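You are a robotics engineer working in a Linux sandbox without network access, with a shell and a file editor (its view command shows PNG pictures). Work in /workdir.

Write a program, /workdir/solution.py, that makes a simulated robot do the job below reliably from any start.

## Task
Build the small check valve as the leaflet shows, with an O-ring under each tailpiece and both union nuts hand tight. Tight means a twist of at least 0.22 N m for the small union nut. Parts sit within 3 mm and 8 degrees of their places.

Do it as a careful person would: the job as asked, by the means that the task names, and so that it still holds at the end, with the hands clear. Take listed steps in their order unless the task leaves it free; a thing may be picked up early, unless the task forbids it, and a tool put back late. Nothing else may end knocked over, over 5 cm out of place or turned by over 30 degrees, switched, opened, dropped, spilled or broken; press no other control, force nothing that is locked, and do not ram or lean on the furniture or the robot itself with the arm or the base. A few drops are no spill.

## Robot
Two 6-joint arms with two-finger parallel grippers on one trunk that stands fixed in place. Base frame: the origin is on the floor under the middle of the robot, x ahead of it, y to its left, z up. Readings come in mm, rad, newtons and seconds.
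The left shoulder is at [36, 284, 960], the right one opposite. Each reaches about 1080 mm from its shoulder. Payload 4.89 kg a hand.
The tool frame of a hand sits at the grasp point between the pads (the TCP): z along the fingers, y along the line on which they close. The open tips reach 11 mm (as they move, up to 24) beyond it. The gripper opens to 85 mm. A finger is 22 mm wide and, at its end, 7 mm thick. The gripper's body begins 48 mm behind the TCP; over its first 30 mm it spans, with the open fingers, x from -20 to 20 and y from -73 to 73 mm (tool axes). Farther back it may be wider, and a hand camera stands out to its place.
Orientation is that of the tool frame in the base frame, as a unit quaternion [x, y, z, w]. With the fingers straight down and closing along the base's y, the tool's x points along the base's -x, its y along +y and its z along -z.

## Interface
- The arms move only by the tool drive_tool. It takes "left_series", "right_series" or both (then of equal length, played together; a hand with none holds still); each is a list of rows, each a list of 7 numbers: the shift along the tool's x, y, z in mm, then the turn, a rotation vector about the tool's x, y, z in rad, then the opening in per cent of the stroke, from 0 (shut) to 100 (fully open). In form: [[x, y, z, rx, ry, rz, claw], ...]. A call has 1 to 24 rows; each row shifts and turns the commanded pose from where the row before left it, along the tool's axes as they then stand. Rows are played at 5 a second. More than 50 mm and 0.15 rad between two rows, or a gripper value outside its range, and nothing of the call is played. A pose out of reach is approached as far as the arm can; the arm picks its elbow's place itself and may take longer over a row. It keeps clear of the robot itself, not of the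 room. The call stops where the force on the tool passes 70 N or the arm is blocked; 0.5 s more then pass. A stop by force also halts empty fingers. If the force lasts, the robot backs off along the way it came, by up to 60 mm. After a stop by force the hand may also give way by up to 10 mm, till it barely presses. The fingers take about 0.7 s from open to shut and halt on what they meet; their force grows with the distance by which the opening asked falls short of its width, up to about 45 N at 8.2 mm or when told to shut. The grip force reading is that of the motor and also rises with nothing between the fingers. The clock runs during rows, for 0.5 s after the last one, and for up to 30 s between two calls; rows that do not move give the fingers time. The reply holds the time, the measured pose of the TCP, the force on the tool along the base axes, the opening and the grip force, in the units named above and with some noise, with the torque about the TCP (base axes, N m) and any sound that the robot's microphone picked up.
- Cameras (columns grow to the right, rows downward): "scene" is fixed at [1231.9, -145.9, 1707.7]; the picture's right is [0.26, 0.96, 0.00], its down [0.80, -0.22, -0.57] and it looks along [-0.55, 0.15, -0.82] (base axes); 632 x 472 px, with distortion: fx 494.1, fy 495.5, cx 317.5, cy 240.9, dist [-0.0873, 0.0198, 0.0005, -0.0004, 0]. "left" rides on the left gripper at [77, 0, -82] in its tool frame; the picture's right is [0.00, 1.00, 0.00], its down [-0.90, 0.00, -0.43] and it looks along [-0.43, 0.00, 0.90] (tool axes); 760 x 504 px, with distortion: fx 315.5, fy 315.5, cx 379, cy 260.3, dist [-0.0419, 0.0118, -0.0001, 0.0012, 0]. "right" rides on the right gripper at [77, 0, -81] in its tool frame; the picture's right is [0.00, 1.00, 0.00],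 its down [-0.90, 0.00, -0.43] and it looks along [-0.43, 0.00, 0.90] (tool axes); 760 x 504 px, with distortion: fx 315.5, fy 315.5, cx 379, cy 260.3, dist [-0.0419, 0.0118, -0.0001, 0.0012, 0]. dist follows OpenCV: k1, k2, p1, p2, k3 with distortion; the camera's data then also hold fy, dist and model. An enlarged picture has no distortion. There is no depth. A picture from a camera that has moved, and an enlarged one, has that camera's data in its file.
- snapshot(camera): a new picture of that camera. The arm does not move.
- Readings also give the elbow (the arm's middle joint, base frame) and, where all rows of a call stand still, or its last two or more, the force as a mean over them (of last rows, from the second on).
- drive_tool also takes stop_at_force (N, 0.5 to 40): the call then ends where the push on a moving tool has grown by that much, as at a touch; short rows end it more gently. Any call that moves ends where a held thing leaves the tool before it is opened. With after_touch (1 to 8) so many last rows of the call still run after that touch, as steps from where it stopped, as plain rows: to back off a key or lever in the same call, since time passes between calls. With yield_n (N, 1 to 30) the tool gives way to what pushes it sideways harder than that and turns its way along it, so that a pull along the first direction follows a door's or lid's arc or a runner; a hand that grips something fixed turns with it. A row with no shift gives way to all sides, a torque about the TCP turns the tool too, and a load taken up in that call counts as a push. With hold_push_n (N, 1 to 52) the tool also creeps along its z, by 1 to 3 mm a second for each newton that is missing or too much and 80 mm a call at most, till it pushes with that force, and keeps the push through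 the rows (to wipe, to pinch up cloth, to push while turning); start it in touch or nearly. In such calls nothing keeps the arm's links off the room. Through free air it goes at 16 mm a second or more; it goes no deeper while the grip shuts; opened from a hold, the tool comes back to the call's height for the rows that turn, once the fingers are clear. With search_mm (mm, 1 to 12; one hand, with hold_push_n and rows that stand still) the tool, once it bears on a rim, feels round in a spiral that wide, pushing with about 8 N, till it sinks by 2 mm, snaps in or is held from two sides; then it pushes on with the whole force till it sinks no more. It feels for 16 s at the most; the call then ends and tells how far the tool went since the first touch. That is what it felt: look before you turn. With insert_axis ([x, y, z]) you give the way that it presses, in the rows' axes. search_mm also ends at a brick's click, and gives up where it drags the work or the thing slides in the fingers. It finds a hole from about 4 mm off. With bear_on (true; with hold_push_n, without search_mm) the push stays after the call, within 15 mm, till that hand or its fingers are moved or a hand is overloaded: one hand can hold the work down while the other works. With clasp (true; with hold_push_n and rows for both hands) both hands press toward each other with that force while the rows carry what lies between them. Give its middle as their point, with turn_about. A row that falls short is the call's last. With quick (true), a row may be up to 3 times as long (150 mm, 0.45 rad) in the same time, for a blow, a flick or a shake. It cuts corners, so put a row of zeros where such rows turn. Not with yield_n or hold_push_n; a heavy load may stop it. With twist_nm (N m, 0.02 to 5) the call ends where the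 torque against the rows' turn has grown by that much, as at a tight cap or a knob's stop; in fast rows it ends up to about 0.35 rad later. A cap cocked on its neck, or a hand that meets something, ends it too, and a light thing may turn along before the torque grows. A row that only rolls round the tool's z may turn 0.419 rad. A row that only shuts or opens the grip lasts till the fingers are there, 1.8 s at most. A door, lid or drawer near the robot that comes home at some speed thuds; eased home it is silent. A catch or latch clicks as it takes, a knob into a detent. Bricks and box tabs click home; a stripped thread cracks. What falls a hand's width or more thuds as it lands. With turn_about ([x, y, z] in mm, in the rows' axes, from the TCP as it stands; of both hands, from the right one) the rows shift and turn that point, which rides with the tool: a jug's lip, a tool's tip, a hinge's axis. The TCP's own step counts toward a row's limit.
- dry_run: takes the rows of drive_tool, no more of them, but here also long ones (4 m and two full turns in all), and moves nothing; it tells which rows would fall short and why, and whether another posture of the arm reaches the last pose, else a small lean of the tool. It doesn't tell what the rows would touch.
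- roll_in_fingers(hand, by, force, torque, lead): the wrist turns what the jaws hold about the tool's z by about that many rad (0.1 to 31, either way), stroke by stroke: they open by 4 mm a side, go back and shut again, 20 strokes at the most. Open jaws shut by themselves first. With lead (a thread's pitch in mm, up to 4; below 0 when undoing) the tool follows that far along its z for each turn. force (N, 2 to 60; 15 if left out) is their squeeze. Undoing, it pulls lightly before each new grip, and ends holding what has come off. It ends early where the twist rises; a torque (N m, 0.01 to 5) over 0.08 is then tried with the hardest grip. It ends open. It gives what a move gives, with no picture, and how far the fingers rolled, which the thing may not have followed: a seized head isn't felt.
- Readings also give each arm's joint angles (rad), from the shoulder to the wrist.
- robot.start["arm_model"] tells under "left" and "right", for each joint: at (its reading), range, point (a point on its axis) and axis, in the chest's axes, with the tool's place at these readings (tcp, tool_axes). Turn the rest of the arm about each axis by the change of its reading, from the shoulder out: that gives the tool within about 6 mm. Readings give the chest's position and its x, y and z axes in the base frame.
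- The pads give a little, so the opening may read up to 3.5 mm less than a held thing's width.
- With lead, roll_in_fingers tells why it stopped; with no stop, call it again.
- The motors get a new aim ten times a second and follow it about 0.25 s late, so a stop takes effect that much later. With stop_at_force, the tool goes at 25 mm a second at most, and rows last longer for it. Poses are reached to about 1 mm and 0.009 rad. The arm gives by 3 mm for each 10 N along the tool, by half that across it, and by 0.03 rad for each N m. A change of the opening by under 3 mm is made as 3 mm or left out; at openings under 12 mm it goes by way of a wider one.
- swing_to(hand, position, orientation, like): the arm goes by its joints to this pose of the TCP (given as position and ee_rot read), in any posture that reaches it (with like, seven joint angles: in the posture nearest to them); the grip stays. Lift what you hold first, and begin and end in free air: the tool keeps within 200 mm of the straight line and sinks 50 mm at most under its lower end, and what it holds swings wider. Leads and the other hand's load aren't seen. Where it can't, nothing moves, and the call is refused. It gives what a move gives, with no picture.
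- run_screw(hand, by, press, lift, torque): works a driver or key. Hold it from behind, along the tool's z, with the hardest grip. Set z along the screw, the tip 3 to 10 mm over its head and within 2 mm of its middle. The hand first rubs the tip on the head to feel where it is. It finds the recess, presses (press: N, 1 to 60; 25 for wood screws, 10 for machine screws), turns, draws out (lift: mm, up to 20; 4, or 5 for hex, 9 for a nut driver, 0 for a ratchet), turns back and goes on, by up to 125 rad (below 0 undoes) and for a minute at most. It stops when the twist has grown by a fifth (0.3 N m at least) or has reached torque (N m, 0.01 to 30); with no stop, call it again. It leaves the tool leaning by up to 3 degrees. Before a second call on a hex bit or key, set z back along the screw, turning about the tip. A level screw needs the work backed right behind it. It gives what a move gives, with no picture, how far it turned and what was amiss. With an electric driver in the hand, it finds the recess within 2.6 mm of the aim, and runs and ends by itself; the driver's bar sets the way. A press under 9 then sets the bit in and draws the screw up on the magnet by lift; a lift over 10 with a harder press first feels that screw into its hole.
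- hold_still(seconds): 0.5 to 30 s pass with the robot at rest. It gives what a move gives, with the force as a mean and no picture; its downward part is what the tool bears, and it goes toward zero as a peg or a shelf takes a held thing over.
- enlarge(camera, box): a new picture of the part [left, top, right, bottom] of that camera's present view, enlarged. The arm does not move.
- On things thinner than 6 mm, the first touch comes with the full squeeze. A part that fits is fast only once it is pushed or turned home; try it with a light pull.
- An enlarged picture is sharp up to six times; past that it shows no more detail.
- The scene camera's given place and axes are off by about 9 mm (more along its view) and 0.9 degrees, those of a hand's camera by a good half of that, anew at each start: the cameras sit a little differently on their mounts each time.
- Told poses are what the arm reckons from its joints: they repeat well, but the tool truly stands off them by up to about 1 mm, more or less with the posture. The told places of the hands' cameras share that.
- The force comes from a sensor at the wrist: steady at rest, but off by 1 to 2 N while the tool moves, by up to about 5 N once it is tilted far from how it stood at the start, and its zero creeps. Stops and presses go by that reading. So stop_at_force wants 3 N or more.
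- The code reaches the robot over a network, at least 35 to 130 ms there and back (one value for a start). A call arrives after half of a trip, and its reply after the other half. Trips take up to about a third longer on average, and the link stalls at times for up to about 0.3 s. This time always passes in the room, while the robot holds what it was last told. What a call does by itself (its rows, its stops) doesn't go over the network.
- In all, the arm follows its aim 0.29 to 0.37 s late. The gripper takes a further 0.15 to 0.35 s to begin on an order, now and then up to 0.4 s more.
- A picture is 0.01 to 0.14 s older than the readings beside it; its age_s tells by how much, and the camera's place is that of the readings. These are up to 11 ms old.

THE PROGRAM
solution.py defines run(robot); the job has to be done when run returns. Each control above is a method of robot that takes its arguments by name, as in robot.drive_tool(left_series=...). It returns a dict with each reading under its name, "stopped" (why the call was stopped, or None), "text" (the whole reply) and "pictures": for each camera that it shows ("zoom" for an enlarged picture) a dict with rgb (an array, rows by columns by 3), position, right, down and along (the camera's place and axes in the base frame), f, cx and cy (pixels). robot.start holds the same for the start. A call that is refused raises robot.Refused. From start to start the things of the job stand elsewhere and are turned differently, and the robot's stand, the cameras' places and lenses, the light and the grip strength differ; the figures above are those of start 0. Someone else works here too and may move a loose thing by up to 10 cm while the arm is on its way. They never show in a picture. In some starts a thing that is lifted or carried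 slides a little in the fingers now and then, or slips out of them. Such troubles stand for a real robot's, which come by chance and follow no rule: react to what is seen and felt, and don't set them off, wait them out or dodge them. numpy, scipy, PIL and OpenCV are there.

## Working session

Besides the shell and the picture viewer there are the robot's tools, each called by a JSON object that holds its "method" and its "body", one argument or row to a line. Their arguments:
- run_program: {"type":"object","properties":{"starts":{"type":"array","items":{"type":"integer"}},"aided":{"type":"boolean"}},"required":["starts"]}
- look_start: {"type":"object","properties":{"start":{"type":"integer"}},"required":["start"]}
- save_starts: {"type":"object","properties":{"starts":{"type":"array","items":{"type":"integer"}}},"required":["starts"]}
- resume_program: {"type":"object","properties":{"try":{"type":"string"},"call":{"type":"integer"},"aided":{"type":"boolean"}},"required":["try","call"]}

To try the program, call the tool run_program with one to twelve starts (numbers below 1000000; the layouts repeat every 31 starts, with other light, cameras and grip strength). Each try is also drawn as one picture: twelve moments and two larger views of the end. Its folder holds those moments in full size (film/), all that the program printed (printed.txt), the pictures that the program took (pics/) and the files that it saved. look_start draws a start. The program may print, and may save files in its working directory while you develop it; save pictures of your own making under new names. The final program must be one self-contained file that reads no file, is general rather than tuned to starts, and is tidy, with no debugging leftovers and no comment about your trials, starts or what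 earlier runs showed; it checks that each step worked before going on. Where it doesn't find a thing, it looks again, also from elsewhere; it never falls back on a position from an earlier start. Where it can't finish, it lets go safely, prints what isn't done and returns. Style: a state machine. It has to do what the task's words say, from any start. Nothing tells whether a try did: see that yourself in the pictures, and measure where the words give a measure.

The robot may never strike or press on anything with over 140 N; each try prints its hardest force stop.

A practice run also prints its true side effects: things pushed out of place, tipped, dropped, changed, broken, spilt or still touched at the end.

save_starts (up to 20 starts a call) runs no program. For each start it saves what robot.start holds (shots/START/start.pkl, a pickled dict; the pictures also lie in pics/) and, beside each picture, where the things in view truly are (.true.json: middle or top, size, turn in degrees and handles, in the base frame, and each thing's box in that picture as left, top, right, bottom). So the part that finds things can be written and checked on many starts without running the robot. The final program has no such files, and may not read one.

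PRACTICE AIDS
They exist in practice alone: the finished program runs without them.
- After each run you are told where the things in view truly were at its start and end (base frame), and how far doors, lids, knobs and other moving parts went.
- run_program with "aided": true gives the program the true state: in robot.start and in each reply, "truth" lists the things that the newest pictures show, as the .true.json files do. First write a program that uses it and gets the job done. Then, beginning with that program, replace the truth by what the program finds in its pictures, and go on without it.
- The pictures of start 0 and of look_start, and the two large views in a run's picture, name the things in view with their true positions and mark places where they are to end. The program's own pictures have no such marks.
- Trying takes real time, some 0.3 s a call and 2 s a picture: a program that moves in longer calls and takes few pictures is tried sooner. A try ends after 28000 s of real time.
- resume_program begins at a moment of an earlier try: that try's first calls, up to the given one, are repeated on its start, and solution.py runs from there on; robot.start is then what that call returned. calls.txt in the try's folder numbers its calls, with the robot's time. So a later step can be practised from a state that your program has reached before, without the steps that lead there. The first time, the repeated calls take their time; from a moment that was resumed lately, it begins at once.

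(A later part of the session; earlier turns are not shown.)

```bash
cd /workdir; cat dev/p7_hands.py
```

```text
# ---------------------------------------------------------------- looking closely, picking up and putting down

DIRECT_LEAN = 16 * DEG
PINCH_FOOTPRINT = np.mgrid[-12:13:24, -15:16:30, 24:25].reshape(3, -1).T


def calibrate(bench, arm):
    """Finds how the camera really sits on the hand, from several views of the O-rings. Gives the board's shift."""
    stands, side, seen = bench.board.at(RING_STANDS + STAND_HEIGHT * UP), 1.4 * arm.outward, []

    def shift():
        return np.median([(tool * arm.mount).at(sighting) - stands[index] for tool, sighting, index in seen] or [0 * UP], 0)

    for azimuth, slant, distance in ((0, 25, 330), (-side, 25, 235), (0, 49, 260), (0, -8, 250), (side, 25, 235), (0, 26, 168)):
        guesses, radius = stands + shift(), 14 if seen else 26
        poses = (arm.aiming(guesses.mean(0), each, slant * DEG, distance) for each in round_about(azimuth, count=4))
        if any(bench.visit(arm, pose, bench.obstacles(arm)) for pose in poses):
            view = arm.look(guesses.mean(0), 58 + radius)
            for index, guess in enumerate(guesses):
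                share, ring = locate(O_RING.shape, view, on_axis(guess, UP), radius, range(-28, 29, 7), firmness=(0.003, 1e3))
                if share > 0.6:
                    seen.append((view.tool, view.camera.local(ring.p), index))

    def mount(x):
        return CAMERA_MOUNT * Pose(x[:3], rot(x[3:6] / 200))

    def misses(x):
        rings, rows = stands + x[6:].reshape(2, 3), [0.01 * x]
        for tool, sighting, index in seen:
            miss = (tool * mount(x)).local(rings[index]) - sighting
            rows.append(miss - 0.6 * unit(sighting) * (miss @ unit(sighting)))
        return np.concatenate(rows)

    best = least_squares(misses, np.zeros(12), loss="soft_l1", f_scale=0.3)
    if len(seen) < 6 or best.fun[12:].std() > 0.4:
        raise Setback(f"the {arm.side} camera does not see the O-rings well enough")
    arm.mount = mount(best.x)
    return shift()


def two_views(bench, arm, thing, point, radius, slant, distance, bias=0.0):
    """Enlarged pictures of the surroundings of a point on the thing, from two sides."""
    def look_from(azimuths):
        try:
            azimuth = bench.viewpoint(arm, point, azimuths, slant, distance, bias, thing)
        except NoView:
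            azimuth = bench.viewpoint(arm, point, azimuths, slant, distance, bias)
        return azimuth, arm.look(point, radius)

    facing = arm.facing(point)
    way = np.sign(wrapped(arm.yaw - facing)) or 1
    taken, view = look_from(round_about(facing + way))
    others = [azimuth for azimuth in round_about(taken - 2 * way) if abs(wrapped(azimuth - taken)) > 0.6]
    return [view, look_from(others)[1]]


def inspect(bench, arm, thing):
    """Measures a loose part from near by, and makes sure of its kind and of which end is which."""
    shape = thing.figure.shape
    views = two_views(bench, arm, thing, thing.middle, shape.size / 2 + 12, 27 * DEG, 230)
    guesses = [thing.pose]
    if 0.1 < thing.tilt < 1:
        guesses.append(thing.pose.turned(turn_onto(thing.pose.z, UP), thing.middle))
    found = [measure(shape, views, guess, 10) for guess in guesses]
    if thing.kind in (CARRIER, *CAPS) or (thing.figure is not thing.kind and thing.tilt > 1):
        share, pose = measure(shape, views, max(found, key=first)[1] * shape.flip, 3)
        found.append((share + 0.08 * round(pose.z[2]), pose))
    share, pose = max(found, key=first)
    if share < thing.figure.share:
        raise Missing(thing)
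    thing.pose = pose
    if thing.fitted and thing.tilt > 1:
        turn_to_ball(thing, views)
    bench.add(thing)
    if thing.kind.ends and not thing.fitted:
        tell_ends(bench, arm, thing)


def turn_to_ball(valve, views):
    """Turns the pose of a lying valve round if its ball, which stays on the inlet's side, shows on the other."""
    if len({part.kind for part in valve.fitted}) > 1 and norm(valve.figure.shape.middle - valve.shape.middle) < 3:
        inward = np.arange(3, 18)[:, None] * valve.pose.z * (1 if valve.kind is INLET_UP else -1)
        here, there = (sum(redness(view.colours(view.project(valve.middle + side))).sum() for view in views)
                       for side in (inward, -inward))
        if there > here:
            valve.pose = valve.pose * valve.shape.flip


def tell_ends(bench, arm, thing):
    """Looks into the end that shows best, and turns the pose round if that end has the other one's bore."""
    toward = 2 * UP - heading(arm.facing(thing.middle))
    ends = thing.pose * Pose(0 * UP, thing.shape.flip.R), thing.pose.shifted(thing.shape.height * thing.pose.z)
    index, lying = int(ends[1].z @ toward > 0), abs(thing.pose.z[2]) < 0.5

    def face(end):
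        azimuths = round_about(bearing(-end.z), count=4) if lying else round_about(arm.yaw)
        bench.viewpoint(arm, end.p, azimuths, (40 if lying else 20) * DEG, 210, target=thing)
        return end

    try:
        end = face(ends[index])
    except NoView:
        if not lying:
            raise
        index = 1 - index
        end = face(ends[index])
    view = arm.look(end.p, 28)
    merits = [find_circles([view], circles[:1], end, 3)[0] for circles in thing.kind.ends]
    if max(merits) < 0.5:
        raise Missing(thing)
    if np.argmax(merits) != index:
        thing.pose = thing.pose * thing.shape.flip


def shows_colour(kind, views, pose):
    """The share of the part's upper face that has its colour, if it lay at this pose."""
    radius, height = kind.face
    points = pose.at(np.array([radius * heading(turn) + height * UP for turn in np.arange(48) * np.pi / 24]))
    colours = np.concatenate([view.colours(view.project(points))[view.shows(points)] for view in views])
    right = abs(warmth(colours)) < 0.2 * colours[:, 1] if kind is CAGE else has_colour(colours, kind.shape.colour)
    if kind.shape.colour in ("grey", "black"):
        right &= (purpleness(colours) < (22 if kind is CAGE else 35)) & ~has_colour(colours, "orange")
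    return right.sum() / max(len(right), 12)


def find_at_seat(kind, views, seat):
    """Looks for the part at and about its seat. Gives its pose, or None, and whether that is in place.

    What goes inside may still hang high or aslant: the carrier only comes flush once all under it is home.
    """
    if kind.flat and shows_colour(kind, views, seat) > (0.8 if kind is O_RING else 0.95):
        return seat, True
    shape, best = kind.shape, (0, None)
    heights, rise, tilt = ((0, 8, 16), 19, 28 * DEG) if kind in INSIDE else ((0, -5, -10), 3, 8 * DEG)
    guesses = [seat.shifted(height * UP) for height in heights]
    guesses += [seat.shifted(2 * UP).turned(turn_onto(UP, axis), seat.p) for axis in leaning(18 * DEG, 8)]
    for share, pose in (measure(shape, views, guess, 6) for guess in guesses):
        if share > 0.75 * kind.share and shows_colour(kind, views, pose) > 0.6:
            miss = pose.at(shape.middle) - seat.at(shape.middle)
            if kind is not O_RING and norm(miss[:2]) < 3 and miss[2] < rise and angle_between(pose.z, UP) < tilt:
                return pose, True
            best = max(best, (share, pose), key=first)
    return best[1], False


def stand_off(tool, thing, width):
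    """How far back from its hold the hand is well clear of the part."""
    return fingertip(width) - tool.local(thing.points)[:, 2].min() + 22


def upright_frame(bench, thing):
    """The part's frame, turned about its axis to line up with the board or, if the part leans, with the slope."""
    return Pose(thing.pose.p, axes_from(thing.pose.z, bench.board.R[:, 0] if abs(thing.pose.z[2]) > 0.998 else UP))


def plan_pinch(bench, arm, ring):
    """The best hold on a ring's wall. Where the wall stands free, a leaning hand reaches farther past it."""
    kind, frame, tip = ring.kind, upright_frame(bench, ring), fingertip(ring.kind.wide)
    obstacles, under = dots(bench.points([ring])), np.r_[bench.points([ring]), bench.ledges()]
    facing, options = heading(arm.facing(ring.middle)), []
    for step, lean in itertools.product(range(24), vec(0, 10, -10) * DEG):
        R = frame.R @ rot(UP * step * 15 * DEG) @ rot(X * np.pi * (frame.z[2] > 0))
        tool = Pose(ring.middle + kind.wall * R[:, 1], R @ rot(X * lean))
        tool = tool.shifted(-tip * tool.z)
        x, y, z = tool.local(under).T
        swept = (abs(x) < 12.5) & (abs(y) < kind.wide / 2 + 7)
        depth = min(kind.depth, (z[swept] - tip).min(initial=9), bench.hand_headroom(tool, kind.wide))
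        tilt = angle_between(tool.z, -UP) / DEG
        if depth > -0.5 and tilt < 60:
            cost = 12 * (kind.depth - depth) + 0.2 * (abs(lean) / DEG + tilt) + 2 * tool.R[:, 0] @ facing + 30 * (step % 2)
            straddles = np.ptp(bench.floor(tool.at(PINCH_FOOTPRINT))) > 0 and bench.hand_headroom(tool, kind.wide) < 4
            options.append((cost + 15 * (straddles + bench.tried(tool)), abs(lean), tool.shifted(depth * tool.z)))
    for cost, lean, tool in sorted(options, key=first):
        if bench.access(arm, tool.shifted(-6 * tool.z), kind.wide, 25, obstacles) > 2:
            return cost, lean, tool
    return np.inf, None, None


def plan_grasp(bench, arm, thing):
    """The best hold that this arm can take: along the part's axis if it can, with room. Gives (cost, lean, pose)."""
    if thing.kind.wall:
        return plan_pinch(bench, arm, thing)
    kind, frame, own, foot = thing.kind, upright_frame(bench, thing), dots(thing.points), thing.hull[:, 2].min()
    obstacles, fitted = dots(bench.points([thing])), own[len(thing.shape.hull):]
    facing, options = heading(arm.facing(thing.middle)), []
    for lean, drawback, grasp in grasps(kind):
        tool = frame * grasp
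        tilt = angle_between(tool.z, -UP) / DEG
        askew = 40 * abs(tool.R[2, 1])
        lowest = min(grasp.at(hand_corners(kind.width))[:, 2].min(), grasp.at(-242 * UP)[2] - 75)
        awkward = 50 * (lowest < foot + 1 and not kind.flat) + 2 * max(0, tilt - 40)
        if tilt < 75:
            options.append((lean / DEG + drawback + awkward + askew + 2 * tool.R[:, 0] @ facing, lean, tool))
    best = (np.inf, None, None)
    for cost, lean, tool in sorted(options, key=first):
        if cost >= best[0]:
            break
        grounded = bench.hand_headroom(tool, kind.width) < 1.2 and not kind.flat
        if grounded or hand_gap(tool, kind.wide, own) < 1.5 or hand_gap(tool, kind.width - 5, fitted) < 0:
            continue
        back = stand_off(tool, thing, kind.wide)
        room = bench.access(arm, tool, kind.wide, back, obstacles)
        if room > 2:
            blind = hidden(thing.middle, tool.at(arm.mount.p - back * UP), obstacles[:, :3])
            best = min(best, (cost + 2.5 * max(0, 14 - room) + 6 * (blind + bench.tried(tool)), lean, tool), key=first)
    return best


def sight(arm, kind, guess, standing=False):
    """The pose of a part between or just before the fingers, or None if it does not show there.

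    Unless it is standing, it may have slid or swung round in a hand.
    """
    shape, slack = kind.shape, max(0, kind.shape.height / 2 - 30)
    near = guess.at(shape.middle + UP * np.clip((guess.local(arm.pose.p) - shape.middle)[2], -slack, slack))
    view = arm.look(near, min(shape.size / 2 + 8, 48))
    usual, tilts = (0.9, np.kron(vec(0.2, -0.2, 0.4, -0.4)[:, None], (X, Y))) if kind.flat else (0.5, (0.2 * Y, -0.2 * Y))
    share, pose = locate(shape, view, guess, 7, firmness=(0.03, 1e3 if standing else 0.03))
    if not standing and (share < usual or norm(pose.at(shape.middle) - guess.at(shape.middle)) > 1.5):
        others = (locate(shape, view, guess.turned(rot(arm.pose.R @ tilt), near), 11, (-8, 0, 8)) for tilt in (0 * Y, *tilts))
        other_share, other = max(others, key=first)
        if other_share > share + 0.09:
            share, pose = other_share, other
    return on_axis(pose.p, pose.z) if share > usual - 0.1 else None


def measure_hold(arm):
    """Measures how the part sits in the fingers, the valve only if it is held by a cap. Tells whether it is there."""
    thing = arm.held
    if isinstance(thing, Valve):
        seen = thing.cap() and thing.pose.z[2] < -0.7 and sight(arm, thing.figure, arm.pose * thing.pose)
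        if seen:
            thing.pose = arm.pose.inverse() * seen
        return True
    squash = np.diag([1, min(1, arm.width / thing.kind.width) if thing.kind.shut else 1, 1])
    seen = sight(arm, thing.kind, arm.pose * thing.pose.turned(squash, thing.middle))
    if seen:
        thing.pose = arm.pose.inverse() * seen
    return bool(seen)


def check_hold(arm):
    """Makes sure that the part is still in the fingers, and how it sits there."""
    kind = arm.held.kind
    gripped = kind.fills(arm.width)
    if not (gripped and measure_hold(arm)):
        if kind.shut or not gripped:
            arm.held = None
        raise Setback(f"the {kind.name} does not sit properly in the fingers")


def take_hold(bench, arm, thing, shut):
    """Shuts the fingers on the part at its known place."""
    arm.grip(shut)
    if not thing.kind.fills(arm.width):
        raise Setback(f"the fingers have not caught the {thing.kind.name}")
    bench.things = [each for each in bench.things if each is not thing]
    arm.held, thing.pose = thing, arm.pose.inverse() * thing.pose


def hand_over(giver, taker):
    """Shuts the taker's fingers on what the giver holds, so that the giver may let go."""
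    thing = giver.held
    taker.grip(0)
    if not thing.kind.fills(taker.width):
        raise Setback(f"the {taker.side} hand has no hold of the {thing.kind.name}")
    giver.held, taker.held, thing.pose = None, thing, taker.pose.inverse() * giver.pose * thing.pose


def pick(bench, arm, thing):
    """Picks up a part that has just been measured. Gives the lean of the hold."""
    kind, shape = thing.kind, thing.figure.shape
    _, lean, tool = plan_grasp(bench, arm, thing)
    if tool is None:
        raise Setback(f"the {arm.side} hand cannot get at the {kind.name}")
    bench.holds.append(tool)
    back = stand_off(tool, thing, kind.wide)
    bench.travel(arm, tool.shifted(-back * tool.z))
    arm.rest(1)
    view = arm.look(thing.middle, shape.size / 2 + 8)
    share, seen = locate(shape, view, thing.pose, 4, firmness=(1, 10))
    gone = share < 0.5 * kind.share or norm(seen.at(thing.shape.middle) - thing.middle) > 3 + shape.size / 25
    if gone and not hidden(thing.middle, view.camera.p, bench.points([thing])):
        raise Setback(f"the {kind.name} is no longer at {thing.middle.round()}")
    arm.move(tool.shifted((16 - back) * tool.z), speed=60, exact=True)
    on_ledge = kind.wall and not lean and fingertip(kind.wide) - tool.local(thing.middle)[2] < 1.8
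    grounded = on_ledge or (kind.flat and bench.hand_headroom(tool, kind.wide) < 2)
    deeper = 3 if grounded else 1 if kind.wall else 0
    touched = arm.feel(tool.shifted(deeper * tool.z), 10 if deeper else 20, 3 if kind.flat else 7)
    if touched and (tool.p - arm.pose.p) @ tool.z > 2.5:
        raise Setback(f"the fingers met something on their way to the {kind.name}")
    if grounded and kind.wall:
        arm.push(15, 4)
        arm.opening = kind.shut
        arm.push(15, 7)
        arm.ease(15)
    elif touched and not kind.wall:
        arm.move(arm.pose.shifted(-0.4 * tool.z))
    take_hold(bench, arm, thing, kind.shut)
    arm.move(arm.pose.shifted(35 * UP), speed=60)
    check_hold(arm)
    return lean


def resting_places(bench, thing):
    """Flat places on the board, the roomiest and handiest first; the valve prefers the mat."""
    places = bench.board.at(np.mgrid[-190:191:10, -70:71:10, 0:1].reshape(3, -1).T)
    places = places[bench.level(places, max(thing.shape.radius + 3, 24))]
    others = np.concatenate([bench.clutter] + [each.points for each in bench.things])
    on_mat = bench.floor(places) > bench.board.p[2]
    room = (cdist(places[:, :2], others[:, :2]) - 0.4 * (others[:, 2] - bench.board.p[2])).min(1, initial=80)
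    left, right = (norm((places - arm.chain.base)[:, :2]) - Arm.REACH + 20 for arm in bench.arms)
    needed = left if isinstance(thing, Valve) else np.minimum(left, right)
    merit = room - 0.4 * (np.maximum(left, 0) + np.maximum(right, 0)) - 200 * (needed > 12)
    merit += 25 * on_mat * isinstance(thing, Valve) - 0.02 * norm(places - bench.board.p)
    chosen = []
    for index in np.argsort(-merit):
        if all(norm(places[index] - place) > 18 for place in chosen):
            chosen.append(places[index])
    return chosen[:25]


def plan_rest(bench, arm):
    """The tool's pose that stands the held part on a free place, or else lays it there."""
    thing, obstacles = arm.held, bench.obstacles(arm)
    places = resting_places(bench, thing)
    for pitches, wanted in itertools.product(((0,), (np.pi / 2, -np.pi / 2)), (12, 4)):
        for place, pitch in itertools.product(places, pitches):
            for yaw in round_about(arm.facing(place) + np.pi * (pitch > 0)):
                tool = arm.placing(0 * UP, yaw, pitch)
                tool = tool.shifted(place - tool.at(thing.middle))
                tool = tool.shifted(UP * (0.2 - bench.headroom(tool.at(thing.points))))
                if tool.z[2] > -0.2 or bench.hand_headroom(tool, arm.width) < (-8 if thing.kind in (BALL, SEAL, O_RING) else 1):
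                    continue
                back = stand_off(Pose(0 * UP, np.eye(3)), thing, thing.kind.wide)
                if (sphere_gap(dots(tool.at(thing.points[::3])), obstacles) > wanted
                        and bench.access(arm, tool, thing.kind.wide, back, obstacles) > wanted):
                    return tool
    raise Setback(f"there is no place to put the {thing.kind.name} down")


def let_go(arm):
    """Opens the fingers and draws them back off the part. Gives the part."""
    thing, arm.held = arm.held, None
    thing.pose = arm.pose * thing.pose
    arm.grip(thing.kind.wide)
    arm.move(arm.pose.shifted(-stand_off(arm.pose, thing, arm.width) * arm.pose.z), speed=80)
    return thing


def shed_ring(arm):
    """Opens the fingers. The ring may cling to the inner one, so that comes back over its place till it has slid off."""
    ring, place = arm.held, arm.pose * arm.held.pose
    gripped = ring.kind.fills(arm.width)
    arm.move(arm.pose.shifted(UP * (1.2 if gripped else 4)))
    aside = (ring.kind.wide - (arm.width if gripped else ring.kind.width)) / 2 * Y
    arm.grip(ring.kind.wide)
    arm.move(arm.pose.shifted(arm.pose.R @ aside + 2 * UP), speed=8, exact=True)
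    for _ in range(6):
        clinging, view = arm.pose * ring.pose.shifted(-aside), arm.look(place.p, 38)
        share, seen = max((locate(ring.shape, view, guess, 6) for guess in (place, clinging)), key=first)
        wall = seen.local(clinging.p + RING_RADIUS * unit(np.cross(np.cross(clinging.z, arm.pose.R[:, 1]), clinging.z)))
        if share < 0.7 or np.hypot(norm(wall[:2]) - RING_RADIUS, wall[2]) > 2:
            return
        arm.rest(48)


def put_down(bench, arm):
    """Sets the held part down, allowing for how it has shifted or swung round in the fingers on the way."""
    tool, planned = plan_rest(bench, arm), arm.held.pose
    above = UP * max(20, arm.held.sag + 5 - bench.headroom(tool.p[None]))
    bench.travel(arm, tool.shifted(above + 5 * UP))
    measure_hold(arm)
    R = turn_onto(arm.held.pose.z, planned.z)
    tool = tool * Pose(planned.p - R @ arm.held.pose.p, R)
    arm.move(tool.shifted(above))
    arm.feel(tool.shifted(-8 * UP), 10, 4)
    bench.add(let_go(arm))


def free_hand(bench, arm):
    """Puts down whatever the hand holds, at worst right where it is; else opens the hand and backs away."""
    if arm.held and arm.held.kind.fills(arm.width):
        arm.follow([arm.pose.shifted(35 * UP)], 60)
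        try:
            put_down(bench, arm)
        except Setback:
            arm.feel(arm.pose.shifted(-400 * UP), 25, 5)
    if not arm.parked:
        arm.held = None
        arm.grip(arm.width + 14)
        arm.follow([arm.pose.shifted(-60 * arm.pose.z)], 80)
    for _ in range(3):
        try:
            return bench.park(arm)
        except Setback:
            arm.follow([arm.pose.shifted(70 * UP)], 80)
```

```bash
cd /workdir; cat dev/p6_parts.py dev/p5_survey.py
```

```text
# ---------------------------------------------------------------- the parts of the job

@dataclass(frozen=True, eq=False)
class Kind:
    """A sort of part: how it looks, how it is held and how it goes onto the valve."""
    name: str
    shape: Shape
    merit: float            # of a true sighting in the survey
    share: float            # the least share of its edges that a close look must find
    hold: float             # height on the part at which the pads take it
    depth: float            # how far the fingertips reach past that point
    width: float            # the opening at which the pads meet it
    wide: float             # the opening before and after
    shut: float = 0.0       # the opening asked for to hold it
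    wall: float = 0.0       # how far off its axis it is held
    seat: float = 0.0       # height of its foot over the valve's mouth when it is in place
    entry: tuple = ()       # lowest and highest such height at which it may be let go
    press: tuple = ()       # the opening with which it is pressed home, and the forces to try
    face: tuple = ()        # (radius, height) of a circle on it that shows its colour when it is in place
    ends: tuple = ()        # (radius, height) of the circles on its foot and on its head, the bore first

    @property
    def flat(self):
        return self.shape.height < 6

    def fills(self, opening):
        """Whether fingers that have shut to this opening can be holding the part."""
        return (self.shut or self.width - 2) - 2 < opening < 2 * self.shape.radius + 6


BODY_OUTLINE = [(10.5, 0), (19.8, 0), (19.8, 3), (21, 4.5), (21, 12.5), (19.8, 14), (19.8, 17.5, 0.9), (18.3, 17.5, 0.3),
                (18.3, 22, 0.3), (24, 22, 2), (24, 82, 2), (18.3, 82, 0.3), (18.3, 86.5, 0.3), (19.8, 86.5, 0.9),
                (19.8, 90), (21, 91.5), (21, 99.5), (19.8, 101), (19.8, 104), (15.6, 104), (15.6, 21, 0.3),
                (14.4, 21, 0.3), (14.4, 22), (10.5, 22)]
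INLET, OUTLET = ([bore, (16.05, 0), (19.83, 0), (20.27, -0.6)] for bore in ((15.67, -0.65), (10.5, 0)))
INLET_UP = Kind("body", Shape("purple", BODY_OUTLINE, tint=purpleness, clear=True),
                merit=0.45, share=0.2, hold=70, depth=12, width=48.6, wide=64, ends=(OUTLET, INLET))
OUTLET_UP = replace(INLET_UP, ends=(INLET, OUTLET),
                    shape=Shape("purple", [(r, 104 - z, *fillet) for r, z, *fillet in BODY_OUTLINE[::-1]], tint=purpleness,
                                clear=True))
CAGE = Kind("cage", Shape("grey", band(10.45, 13.92, 0, 5.5), band(6.95, 13.92, 24, 27), band(12.05, 13.92, 45, 50)),
            merit=0.58, share=0.4, hold=44, depth=6, width=28, wide=42, seat=-82, entry=(-35, -20),
            face=(13, 50), ends=([(10.45, 0), (13.92, 0)], [(12.05, 0), (13.92, 0)]))
BALL = Kind("ball", Shape("orange", [(0, 0), (11.5, 0, 11.5), (11.5, 23, 11.5), (0, 23)], tint=redness, sphere=True),
            merit=0.72, share=0.5, hold=11.5, depth=3.5, width=23, wide=38, seat=-57.3, entry=(-6.5, 8),
            face=(4, 22.3))
SEAL = Kind("seat seal", Shape("black", band(9.46, 13.92, 0, 5.3, 1.3), tint=darkness),
            merit=0.82, share=0.5, hold=2.65, depth=2.15, width=27.8, wide=38, shut=23.5, seat=-32, entry=(-2, 2),
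            face=(11.7, 5.3))
CARRIER = Kind("carrier", Shape("white", [(10.55, 0), (14.3, 0), (15.22, 1.3), (15.22, 26.85), (10.55, 26.85)]),
               merit=0.93, share=0.55, hold=22, depth=6, width=30.5, wide=44, seat=-26.6, entry=(-14, -7),
               face=(13, 26.85), press=(0, (25, 38, 50)))
O_RING = Kind("O-ring", Shape("black", band(16.7, 19.32, 0, 2.62, 1.31), tint=darkness),
              merit=0.74, share=0.5, hold=1.31, depth=2.6, width=5.5, wide=12, wall=16, seat=-1.5, entry=(0.5, 5),
              face=(18, 1.5), press=(28, (15, 25, 36)))
TAILPIECE = Kind("tailpiece", Shape("white", [(10.5, 0), (20, 0), (20, 4.7), (17, 4.7), (17, 27), (13.9, 27), (13.5, 7),
                                              (10.5, 7)]),
                 merit=0.77, share=0.55, hold=17, depth=7, width=34.6, wide=52, seat=0, entry=(-3, 3),
                 face=(18.6, 4.7))
NUT = Kind("union nut", Shape("white", [(22, 0), (25, 0), (25, 24, 2.4), (17.95, 24), (17.95, 19.2), (22, 19.2)]),
           merit=0.8, share=0.55, hold=13, depth=8, width=51.8, wide=64, seat=-3.7, entry=(-7, 3),
           face=(21, 24))
INSIDE, CAPS = [CAGE, BALL, SEAL, CARRIER], [TAILPIECE, NUT]
LEAFLET = INSIDE + 2 * [O_RING, *CAPS]
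RING_RADIUS, THREAD_LEAD, NUT_HOME, TIGHT = 18.0, 3.0, -13.7, 0.22


@dataclass(eq=False)
class Thing:
    """A part, or the valve with what is fitted to it. While it is held, its pose is in the tool's frame."""
    kind: Kind
    pose: Pose = None
    fitted: list = field(default_factory=list)

    @property
    def shape(self):
        return self.kind.shape

    @property
    def figure(self):
        """The kind as which it shows in pictures."""
        return self.kind

    @property
    def hull(self):
        return np.concatenate([self.shape.hull] + [part.points for part in self.fitted])

    @property
    def points(self):
        return self.pose.at(self.hull)

    @property
    def middle(self):
        return self.pose.at(self.shape.middle)

    @property
    def sag(self):
        """How far below the TCP it would hang if it swung round in the fingers."""
        return norm(self.points[:, ::2]).max()

    @property
    def tilt(self):
        return angle_between(self.pose.z, UP)


@functools.cache
def assembly(body, caps):
    """The body with these caps on it, each given as (kind, height of its foot, 1 or -1 for the way it points)."""
    outlines = [[(r, height + way * z, *fillet) for r, z, *fillet in kind.shape.outlines[0][::way]]
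                for kind, height, way in caps]
    return replace(body, shape=Shape("white or purple", *body.shape.outlines, *outlines), merit=1.0, share=0.36)


class Valve(Thing):
    """The body with its parts. Its z points to the end that is being worked on, the mouth."""

    @property
    def figure(self):
        caps = [(part.kind, round(part.pose.p[2], 1), round(part.pose.z[2])) for part in self.fitted if part.kind in CAPS]
        return assembly(self.kind, tuple(caps)) if caps else self.kind

    @property
    def mouth(self):
        return self.pose.shifted(self.pose.z * self.shape.height)

    def seat(self, height):
        """The pose, in the valve's frame, of a part whose foot is that far over the mouth."""
        return on_axis((self.shape.height + height) * UP, UP)

    def cap(self):
        """The tailpiece or nut that is uppermost on the mouth, if there is one."""
        return next((part for part in reversed(self.fitted) if part.kind in CAPS and part.pose.z[2] > 0), None)

    def change_ends(self):
        flip = self.shape.flip
        self.kind, self.pose = OUTLET_UP if self.kind is INLET_UP else INLET_UP, self.pose * flip
        for part in self.fitted:
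            part.pose = flip * part.pose


class Missing(Setback):
    """A part is not where it was thought to be."""

    def __init__(self, thing):
        super().__init__(f"no {thing.kind.name} is at {thing.middle.round()}")
        self.kind, self.place = thing.kind, thing.middle


def grasps(kind):
    """Tool poses in the part's frame that take hold of it, each with its lean from the part's axis and its drawback."""
    leans = np.outer((1, -1), (8, 15, 25, 35, 45, 52, 60, 75, 90, 120, 135)).ravel()
    holds = [(1, 0), (0.55, 0), (0.55, 0.2), (1, 0.2), (1, -0.2)]
    for lean, (depth, shift) in itertools.product(np.r_[0, [] if kind.flat else leans] * DEG, holds):
        if shift and (abs(lean) < 40 * DEG or kind is BALL):
            continue
        height = (kind.hold - kind.shape.middle[2]) * np.cos(lean) + shift * kind.shape.height * abs(np.sin(lean))
        for turn in np.arange(24) * 15 * DEG:
            R = rot(UP * turn) @ rot(Y * lean) @ tool_down(0 * UP, 0).R
            point = kind.shape.middle + height * UP + R[:, 2] * (depth * kind.depth - fingertip(kind.width))
            yield abs(lean), 14 * (1 - depth) + 60 * abs(shift), Pose(point, R)


# ---------------------------------------------------------------- the survey: finding everything in wide pictures

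def refine_board(board, views):
    """Draws the outline of the mat, and then the far edges of the board too, onto those of the pictures."""
    def rectangle(half, height):
        corners = np.c_[half * ((1, 1), (-1, 1), (-1, -1), (1, -1), (1, 1)), np.full(5, height)]
        sides = list(itertools.pairwise(corners))
        return (np.concatenate([np.linspace(a, b, 32)[1:-1] for a, b in sides]),
                np.repeat([unit(b - a) for a, b in sides], 30, 0))

    def moved(x):
        return Pose(board.p + x[:3], rot(UP * x[3] / 200) @ board.R)

    mat, plywood = (*rectangle(MAT_HALF, MAT_THICKNESS), darkness), (*rectangle(BOARD_HALF, 0), warmth)
    for reach, outlines in ((16, [mat]), (8, [mat]), (5, [mat, plywood]), (3, [mat, plywood]), (2, [mat, plywood])):
        slopes, misses = [], []
        for view, (points, ways, tint) in itertools.product(views, outlines):
            far = ((points - board.local(view.camera.p)) * np.cross(ways, UP)).sum(1) > 0
            used = view.shows(board.at(points)) & (far | (tint is darkness))
            if used.any():
                pixels = view.project(board.at(points[used]))
                normals = unit(view.project(board.at((points + ways)[used])) - pixels)[:, ::-1] * (-1, 1)
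                misses.append(view.nearest_edges(pixels, normals, reach, tint)[0])
                shifts = [view.project(moved(x).at(points[used])) - pixels for x in np.eye(4)]
                swell = np.tile([tint is darkness, tint is warmth], (len(pixels), 1))
                slopes.append(np.c_[(np.array(shifts) * normals).sum(2).T, swell])
        slopes, misses = np.concatenate(slopes), np.concatenate(misses)
        board = moved(least_squares(lambda x: slopes @ x - misses, np.zeros(6), loss="cauchy", f_scale=reach / 4).x)
    return board


class Sheet:
    """A picture laid flat on a level grid over the work place. Places are in the board's frame."""
    CELL, LEVEL, TILE = 1.5, 10.0, 40
    LOW, COUNT = vec(-450, -270), (640, 440)
    QUARTERS = CELL * TILE / 4 * vec((-1, -1, 0), (-1, 1, 0), (1, -1, 0), (1, 1, 0))   # a tall part needs finer tiles

    def __init__(self, view, board):
        points = board.at(self.places(np.dstack(np.meshgrid(*map(np.arange, self.COUNT))), self.LEVEL))
        self.eye = board.local(view.camera.p)
        shown = cv2.erode(view.shows(points[2::4, 2::4]).astype(np.float32), np.ones((3, 3)))
        self.shown = cv2.resize(shown, self.COUNT)
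        self.image = view.colours(view.project(points))
        self._maps = {}

    @classmethod
    def places(cls, cells, heights):
        return np.concatenate([cls.LOW + cls.CELL * cells, np.broadcast_to(heights, cells.shape[:-1])[..., None]], -1)

    def cells(self, points):
        """Where the points show on the sheet, as column + j * row."""
        flat = self.eye + (points - self.eye) * (self.LEVEL - self.eye[2]) / (points[..., 2:] - self.eye[2])
        return (flat[..., :2] - self.LOW) @ (1, 1j) / self.CELL

    def edges(self, tint):
        """Edge directions as complex numbers, as long as the edge is clear; doubled angles without a tint."""
        if tint not in self._maps:
            image = tint(self.image) if tint else self.image
            slopes = (cv2.Sobel(image, -1, 1, 0) + 1j * cv2.Sobel(image, -1, 0, 1)) / 8
            ways = -slopes if tint else (slopes ** 2).sum(2)
            ways *= self.shown / (abs(ways) + (6 if tint else 16))
            real, imaginary = (cv2.GaussianBlur(part.astype(np.float32), (0, 0), 0.6) for part in (ways.real, ways.imag))
            self._maps[tint] = (real + 1j * imaginary).astype(np.complex64)
        return self._maps[tint]

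    def raised(self, image, height, back=False):
        """An image on this sheet as it lies on the grid at another height, or the other way round."""
        origin, step = self.cells(self.places(vec((0, 0), (1, 1)), height))
        scale, origin = (step - origin).real, origin * image.shape[1] / self.COUNT[0]
        flags = cv2.INTER_LINEAR | (0 if back else cv2.WARP_INVERSE_MAP)
        return cv2.warpAffine(image, vec((scale, 0, origin.real), (0, scale, origin.imag)), image.shape[1::-1], flags=flags)

    def coloured(self, colour):
        if colour not in self._maps:
            self._maps[colour] = has_colour(self.image, colour) * self.shown
        return self._maps[colour]

    def agreement(self, shape, pose, steps):
        """Whether the part shows, and how well edges and colour agree with it, for a square of shifts by whole cells."""
        def gather(image, spots):
            columns, rows = (np.clip(np.round(each).astype(int) - steps // 2, 0, count - steps)
                             for each, count in zip((spots.real, spots.imag), self.COUNT))
            return sliding_window_view(image, (steps, steps))[rows, columns]

        points, ways, outs = shape.sketch(pose.local(self.eye))
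        cells, along, inside = self.cells(pose.at([points, points + 0.1 * ways, points - 1.5 * unit(outs)]))
        shown = gather(self.shown, cells[::5]).mean(0)
        if not shown.any():
            return np.zeros((3, steps, steps))
        normals = 1j * (along - cells) / abs(along - cells)
        normals = normals * np.sign((normals.conj() * (cells - inside)).real) if shape.tint else normals ** 2
        edges = np.einsum("i,ijk", normals.conj().astype(np.complex64), gather(self.edges(shape.tint), cells)).real
        colour = gather(self.coloured(shape.colour), inside[::3]).mean(0)
        if shape.clear:
            outside = cells + 3 * normals
            colour = np.maximum(colour - gather(self.coloured(shape.colour), outside[::3]).mean(0), 0)
        return shown, edges / len(points), colour


def relief(groups):
    """Points of the edges on which both hands' sheets agree, and agree better than elsewhere on their sight lines."""
    sheets, heights, volume = sum(groups, []), np.arange(-12, 135, 3.0), []
    layers = {sheet: np.dstack([sheet.edges(darkness).real, sheet.edges(darkness).imag, sheet.shown]) for sheet in sheets}
    for height in heights:
        left, right = (sum(sheet.raised(layers[sheet], height) for sheet in group) for group in groups)
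        pairs = left * right
        agreement = (pairs[..., 0] + pairs[..., 1]) / np.maximum(pairs[..., 2], 3)
        volume.append(cv2.GaussianBlur(agreement, (0, 0), 2)[::2, ::2] - height / 3000)
    votes = np.zeros_like(volume)
    for sheet in sheets:
        best = np.max([sheet.raised(layer, height, back=True) for layer, height in zip(volume, heights)], 0)
        votes += [layer > 0.93 * sheet.raised(best, height) for layer, height in zip(volume, heights)]
    levels, rows, columns = np.nonzero((votes >= len(sheets) - 1) & (np.array(volume) > 0.08))
    return Sheet.places(2 * np.c_[columns, rows], heights[levels])


def leaning(angle, count):
    return [np.cos(angle) * UP + np.sin(angle) * heading(2 * np.pi * k / count) for k in range(count)]


class Survey:
    """Wide pictures of the work place from both hands, and the search for parts in them."""

    def __init__(self, bench, groups):
        boards = [refine_board(bench.board, group) for group in groups]
        between = boards[0].toward(boards[1], 0.5)
        self.bench, bench.board = bench, between.shifted(UP * (bench.board.p[2] - between.p[2]))
        sheets = [[Sheet(view, board) for view in group] for group, board in zip(groups, boards)]
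        self.sheets, self.relief = sum(sheets, []), relief(sheets)
        self.relief = self.relief[(abs(self.relief[:, :2] - (30, 50)) < (420, 250)).all(1)]
        self.rise = bench.board.p[2] + self.relief[:, 2] - bench.floor(bench.board.at(self.relief), 4)

    def clutter(self):
        """Points of what stands up from the floor. Stray ones are left out, the more strictly on the board's side."""
        points = self.relief[self.rise > 8]
        neighbours = KDTree(points).query_ball_point(points, 20, return_length=True)
        return self.bench.board.at(points[neighbours >= np.where(points[:, 1] > BOARD_HALF[1] + 5, 10, 60)])

    def merit(self, shape, pose, steps):
        """Moves the pose (board's frame) by up to half that many cells to where it suits best. Gives (merit, pose)."""
        shown, edges, colour = np.sum([sheet.agreement(shape, pose, steps) for sheet in self.sheets], 0)
        merits = (edges / np.maximum(shown, 2.5) + 0.15) * np.sqrt(colour / np.maximum(shown, 2.5))
        row, column = np.unravel_index(merits.argmax(), merits.shape)
        return merits.max(), pose.shifted(Sheet.CELL * vec(column - steps // 2, row - steps // 2, 0))

    def polish(self, shape, pose):
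        pose = self.merit(shape, pose, 12)[1]
        turns = vec(-5, 0, 5) * DEG if abs(pose.z[2]) < 0.5 else [0]
        return max((self.merit(shape, pose.turned(rot(UP * turn), pose.at(shape.middle)), 6) for turn in turns), key=first)

    def bonus(self, thing, pose):
        """What the purple barrel adds to the merit of a valve with white caps."""
        return 0 if thing.figure is thing.kind else self.merit(thing.shape, pose, 6)[0]

    def tiles(self, shape):
        """Middles of the squares in which this part may lie, by its colour or by edges above the floor."""
        colour = shape.colour.split()[-1]
        if colour in ("purple", "orange"):
            votes = [sum(sheet.raised(sheet.coloured(colour), height) for sheet in self.sheets)
                     for height in (15, shape.height / 2)]
            spots = Sheet.places(np.argwhere(np.max(votes, 0) > 1.9)[:, ::-1], 0)
        else:
            spots = self.relief[self.rise > min(shape.height - 8, 5)]
        size = Sheet.TILE * Sheet.CELL
        squares, counts = np.unique(np.concatenate([(spots[:, :2] + shift) // size for shift in (-8, 8)]), axis=0,
                                    return_counts=True)
        middles = np.c_[(squares + 0.5) * size, 0 * counts][counts > 3]
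        return middles[(abs(middles[:, :2] - (30, 50)) < (430, 260)).all(1)]

    def candidates(self, thing, axes, count=6):
        """The best places, well apart, for the part resting with one of these axes: (merit, pose)."""
        shape, board, found, best = thing.figure.shape, self.bench.board, [], []
        for middle in self.tiles(shape):
            inside, near = (self.bench.floor(board.at(middle), margin) >= board.p[2] for margin in (-45, 45))
            floors = {-BOARD_THICKNESS: not inside, 0.5: near, STAND_HEIGHT: near and shape.height < STAND_HEIGHT}
            for axis, floor in itertools.product(axes, filter(floors.get, floors)):
                on_edge = 0.1 < abs(axis[2]) < 0.99
                if not on_edge or (near and floor < 0):
                    pose = on_axis(middle - axis * shape.middle[2], axis)
                    pose = pose.shifted(UP * (floor - pose.at(thing.hull)[:, 2].min()))
                    if abs(axis[2]) * shape.height < 80:
                        found.append(self.merit(shape, pose, Sheet.TILE))
                    else:
                        found += [self.merit(shape, pose.shifted(shift), Sheet.TILE // 2) for shift in Sheet.QUARTERS]
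        found = [self.polish(shape, pose) for _, pose in sorted(found, key=first)[-40:]]
        found = [(merit + self.bonus(thing, pose), pose) for merit, pose in found]
        for merit, pose in sorted(found, key=first, reverse=True):
            in_sample = (abs(SAMPLE.local(pose.at(shape.middle))) < (26, 26, 96)).all()
            if not in_sample and all(norm((board * pose).at(shape.middle) - other.at(shape.middle)) > 18 for _, other in best):
                best.append((merit, board * pose))
        return best[:count]
```

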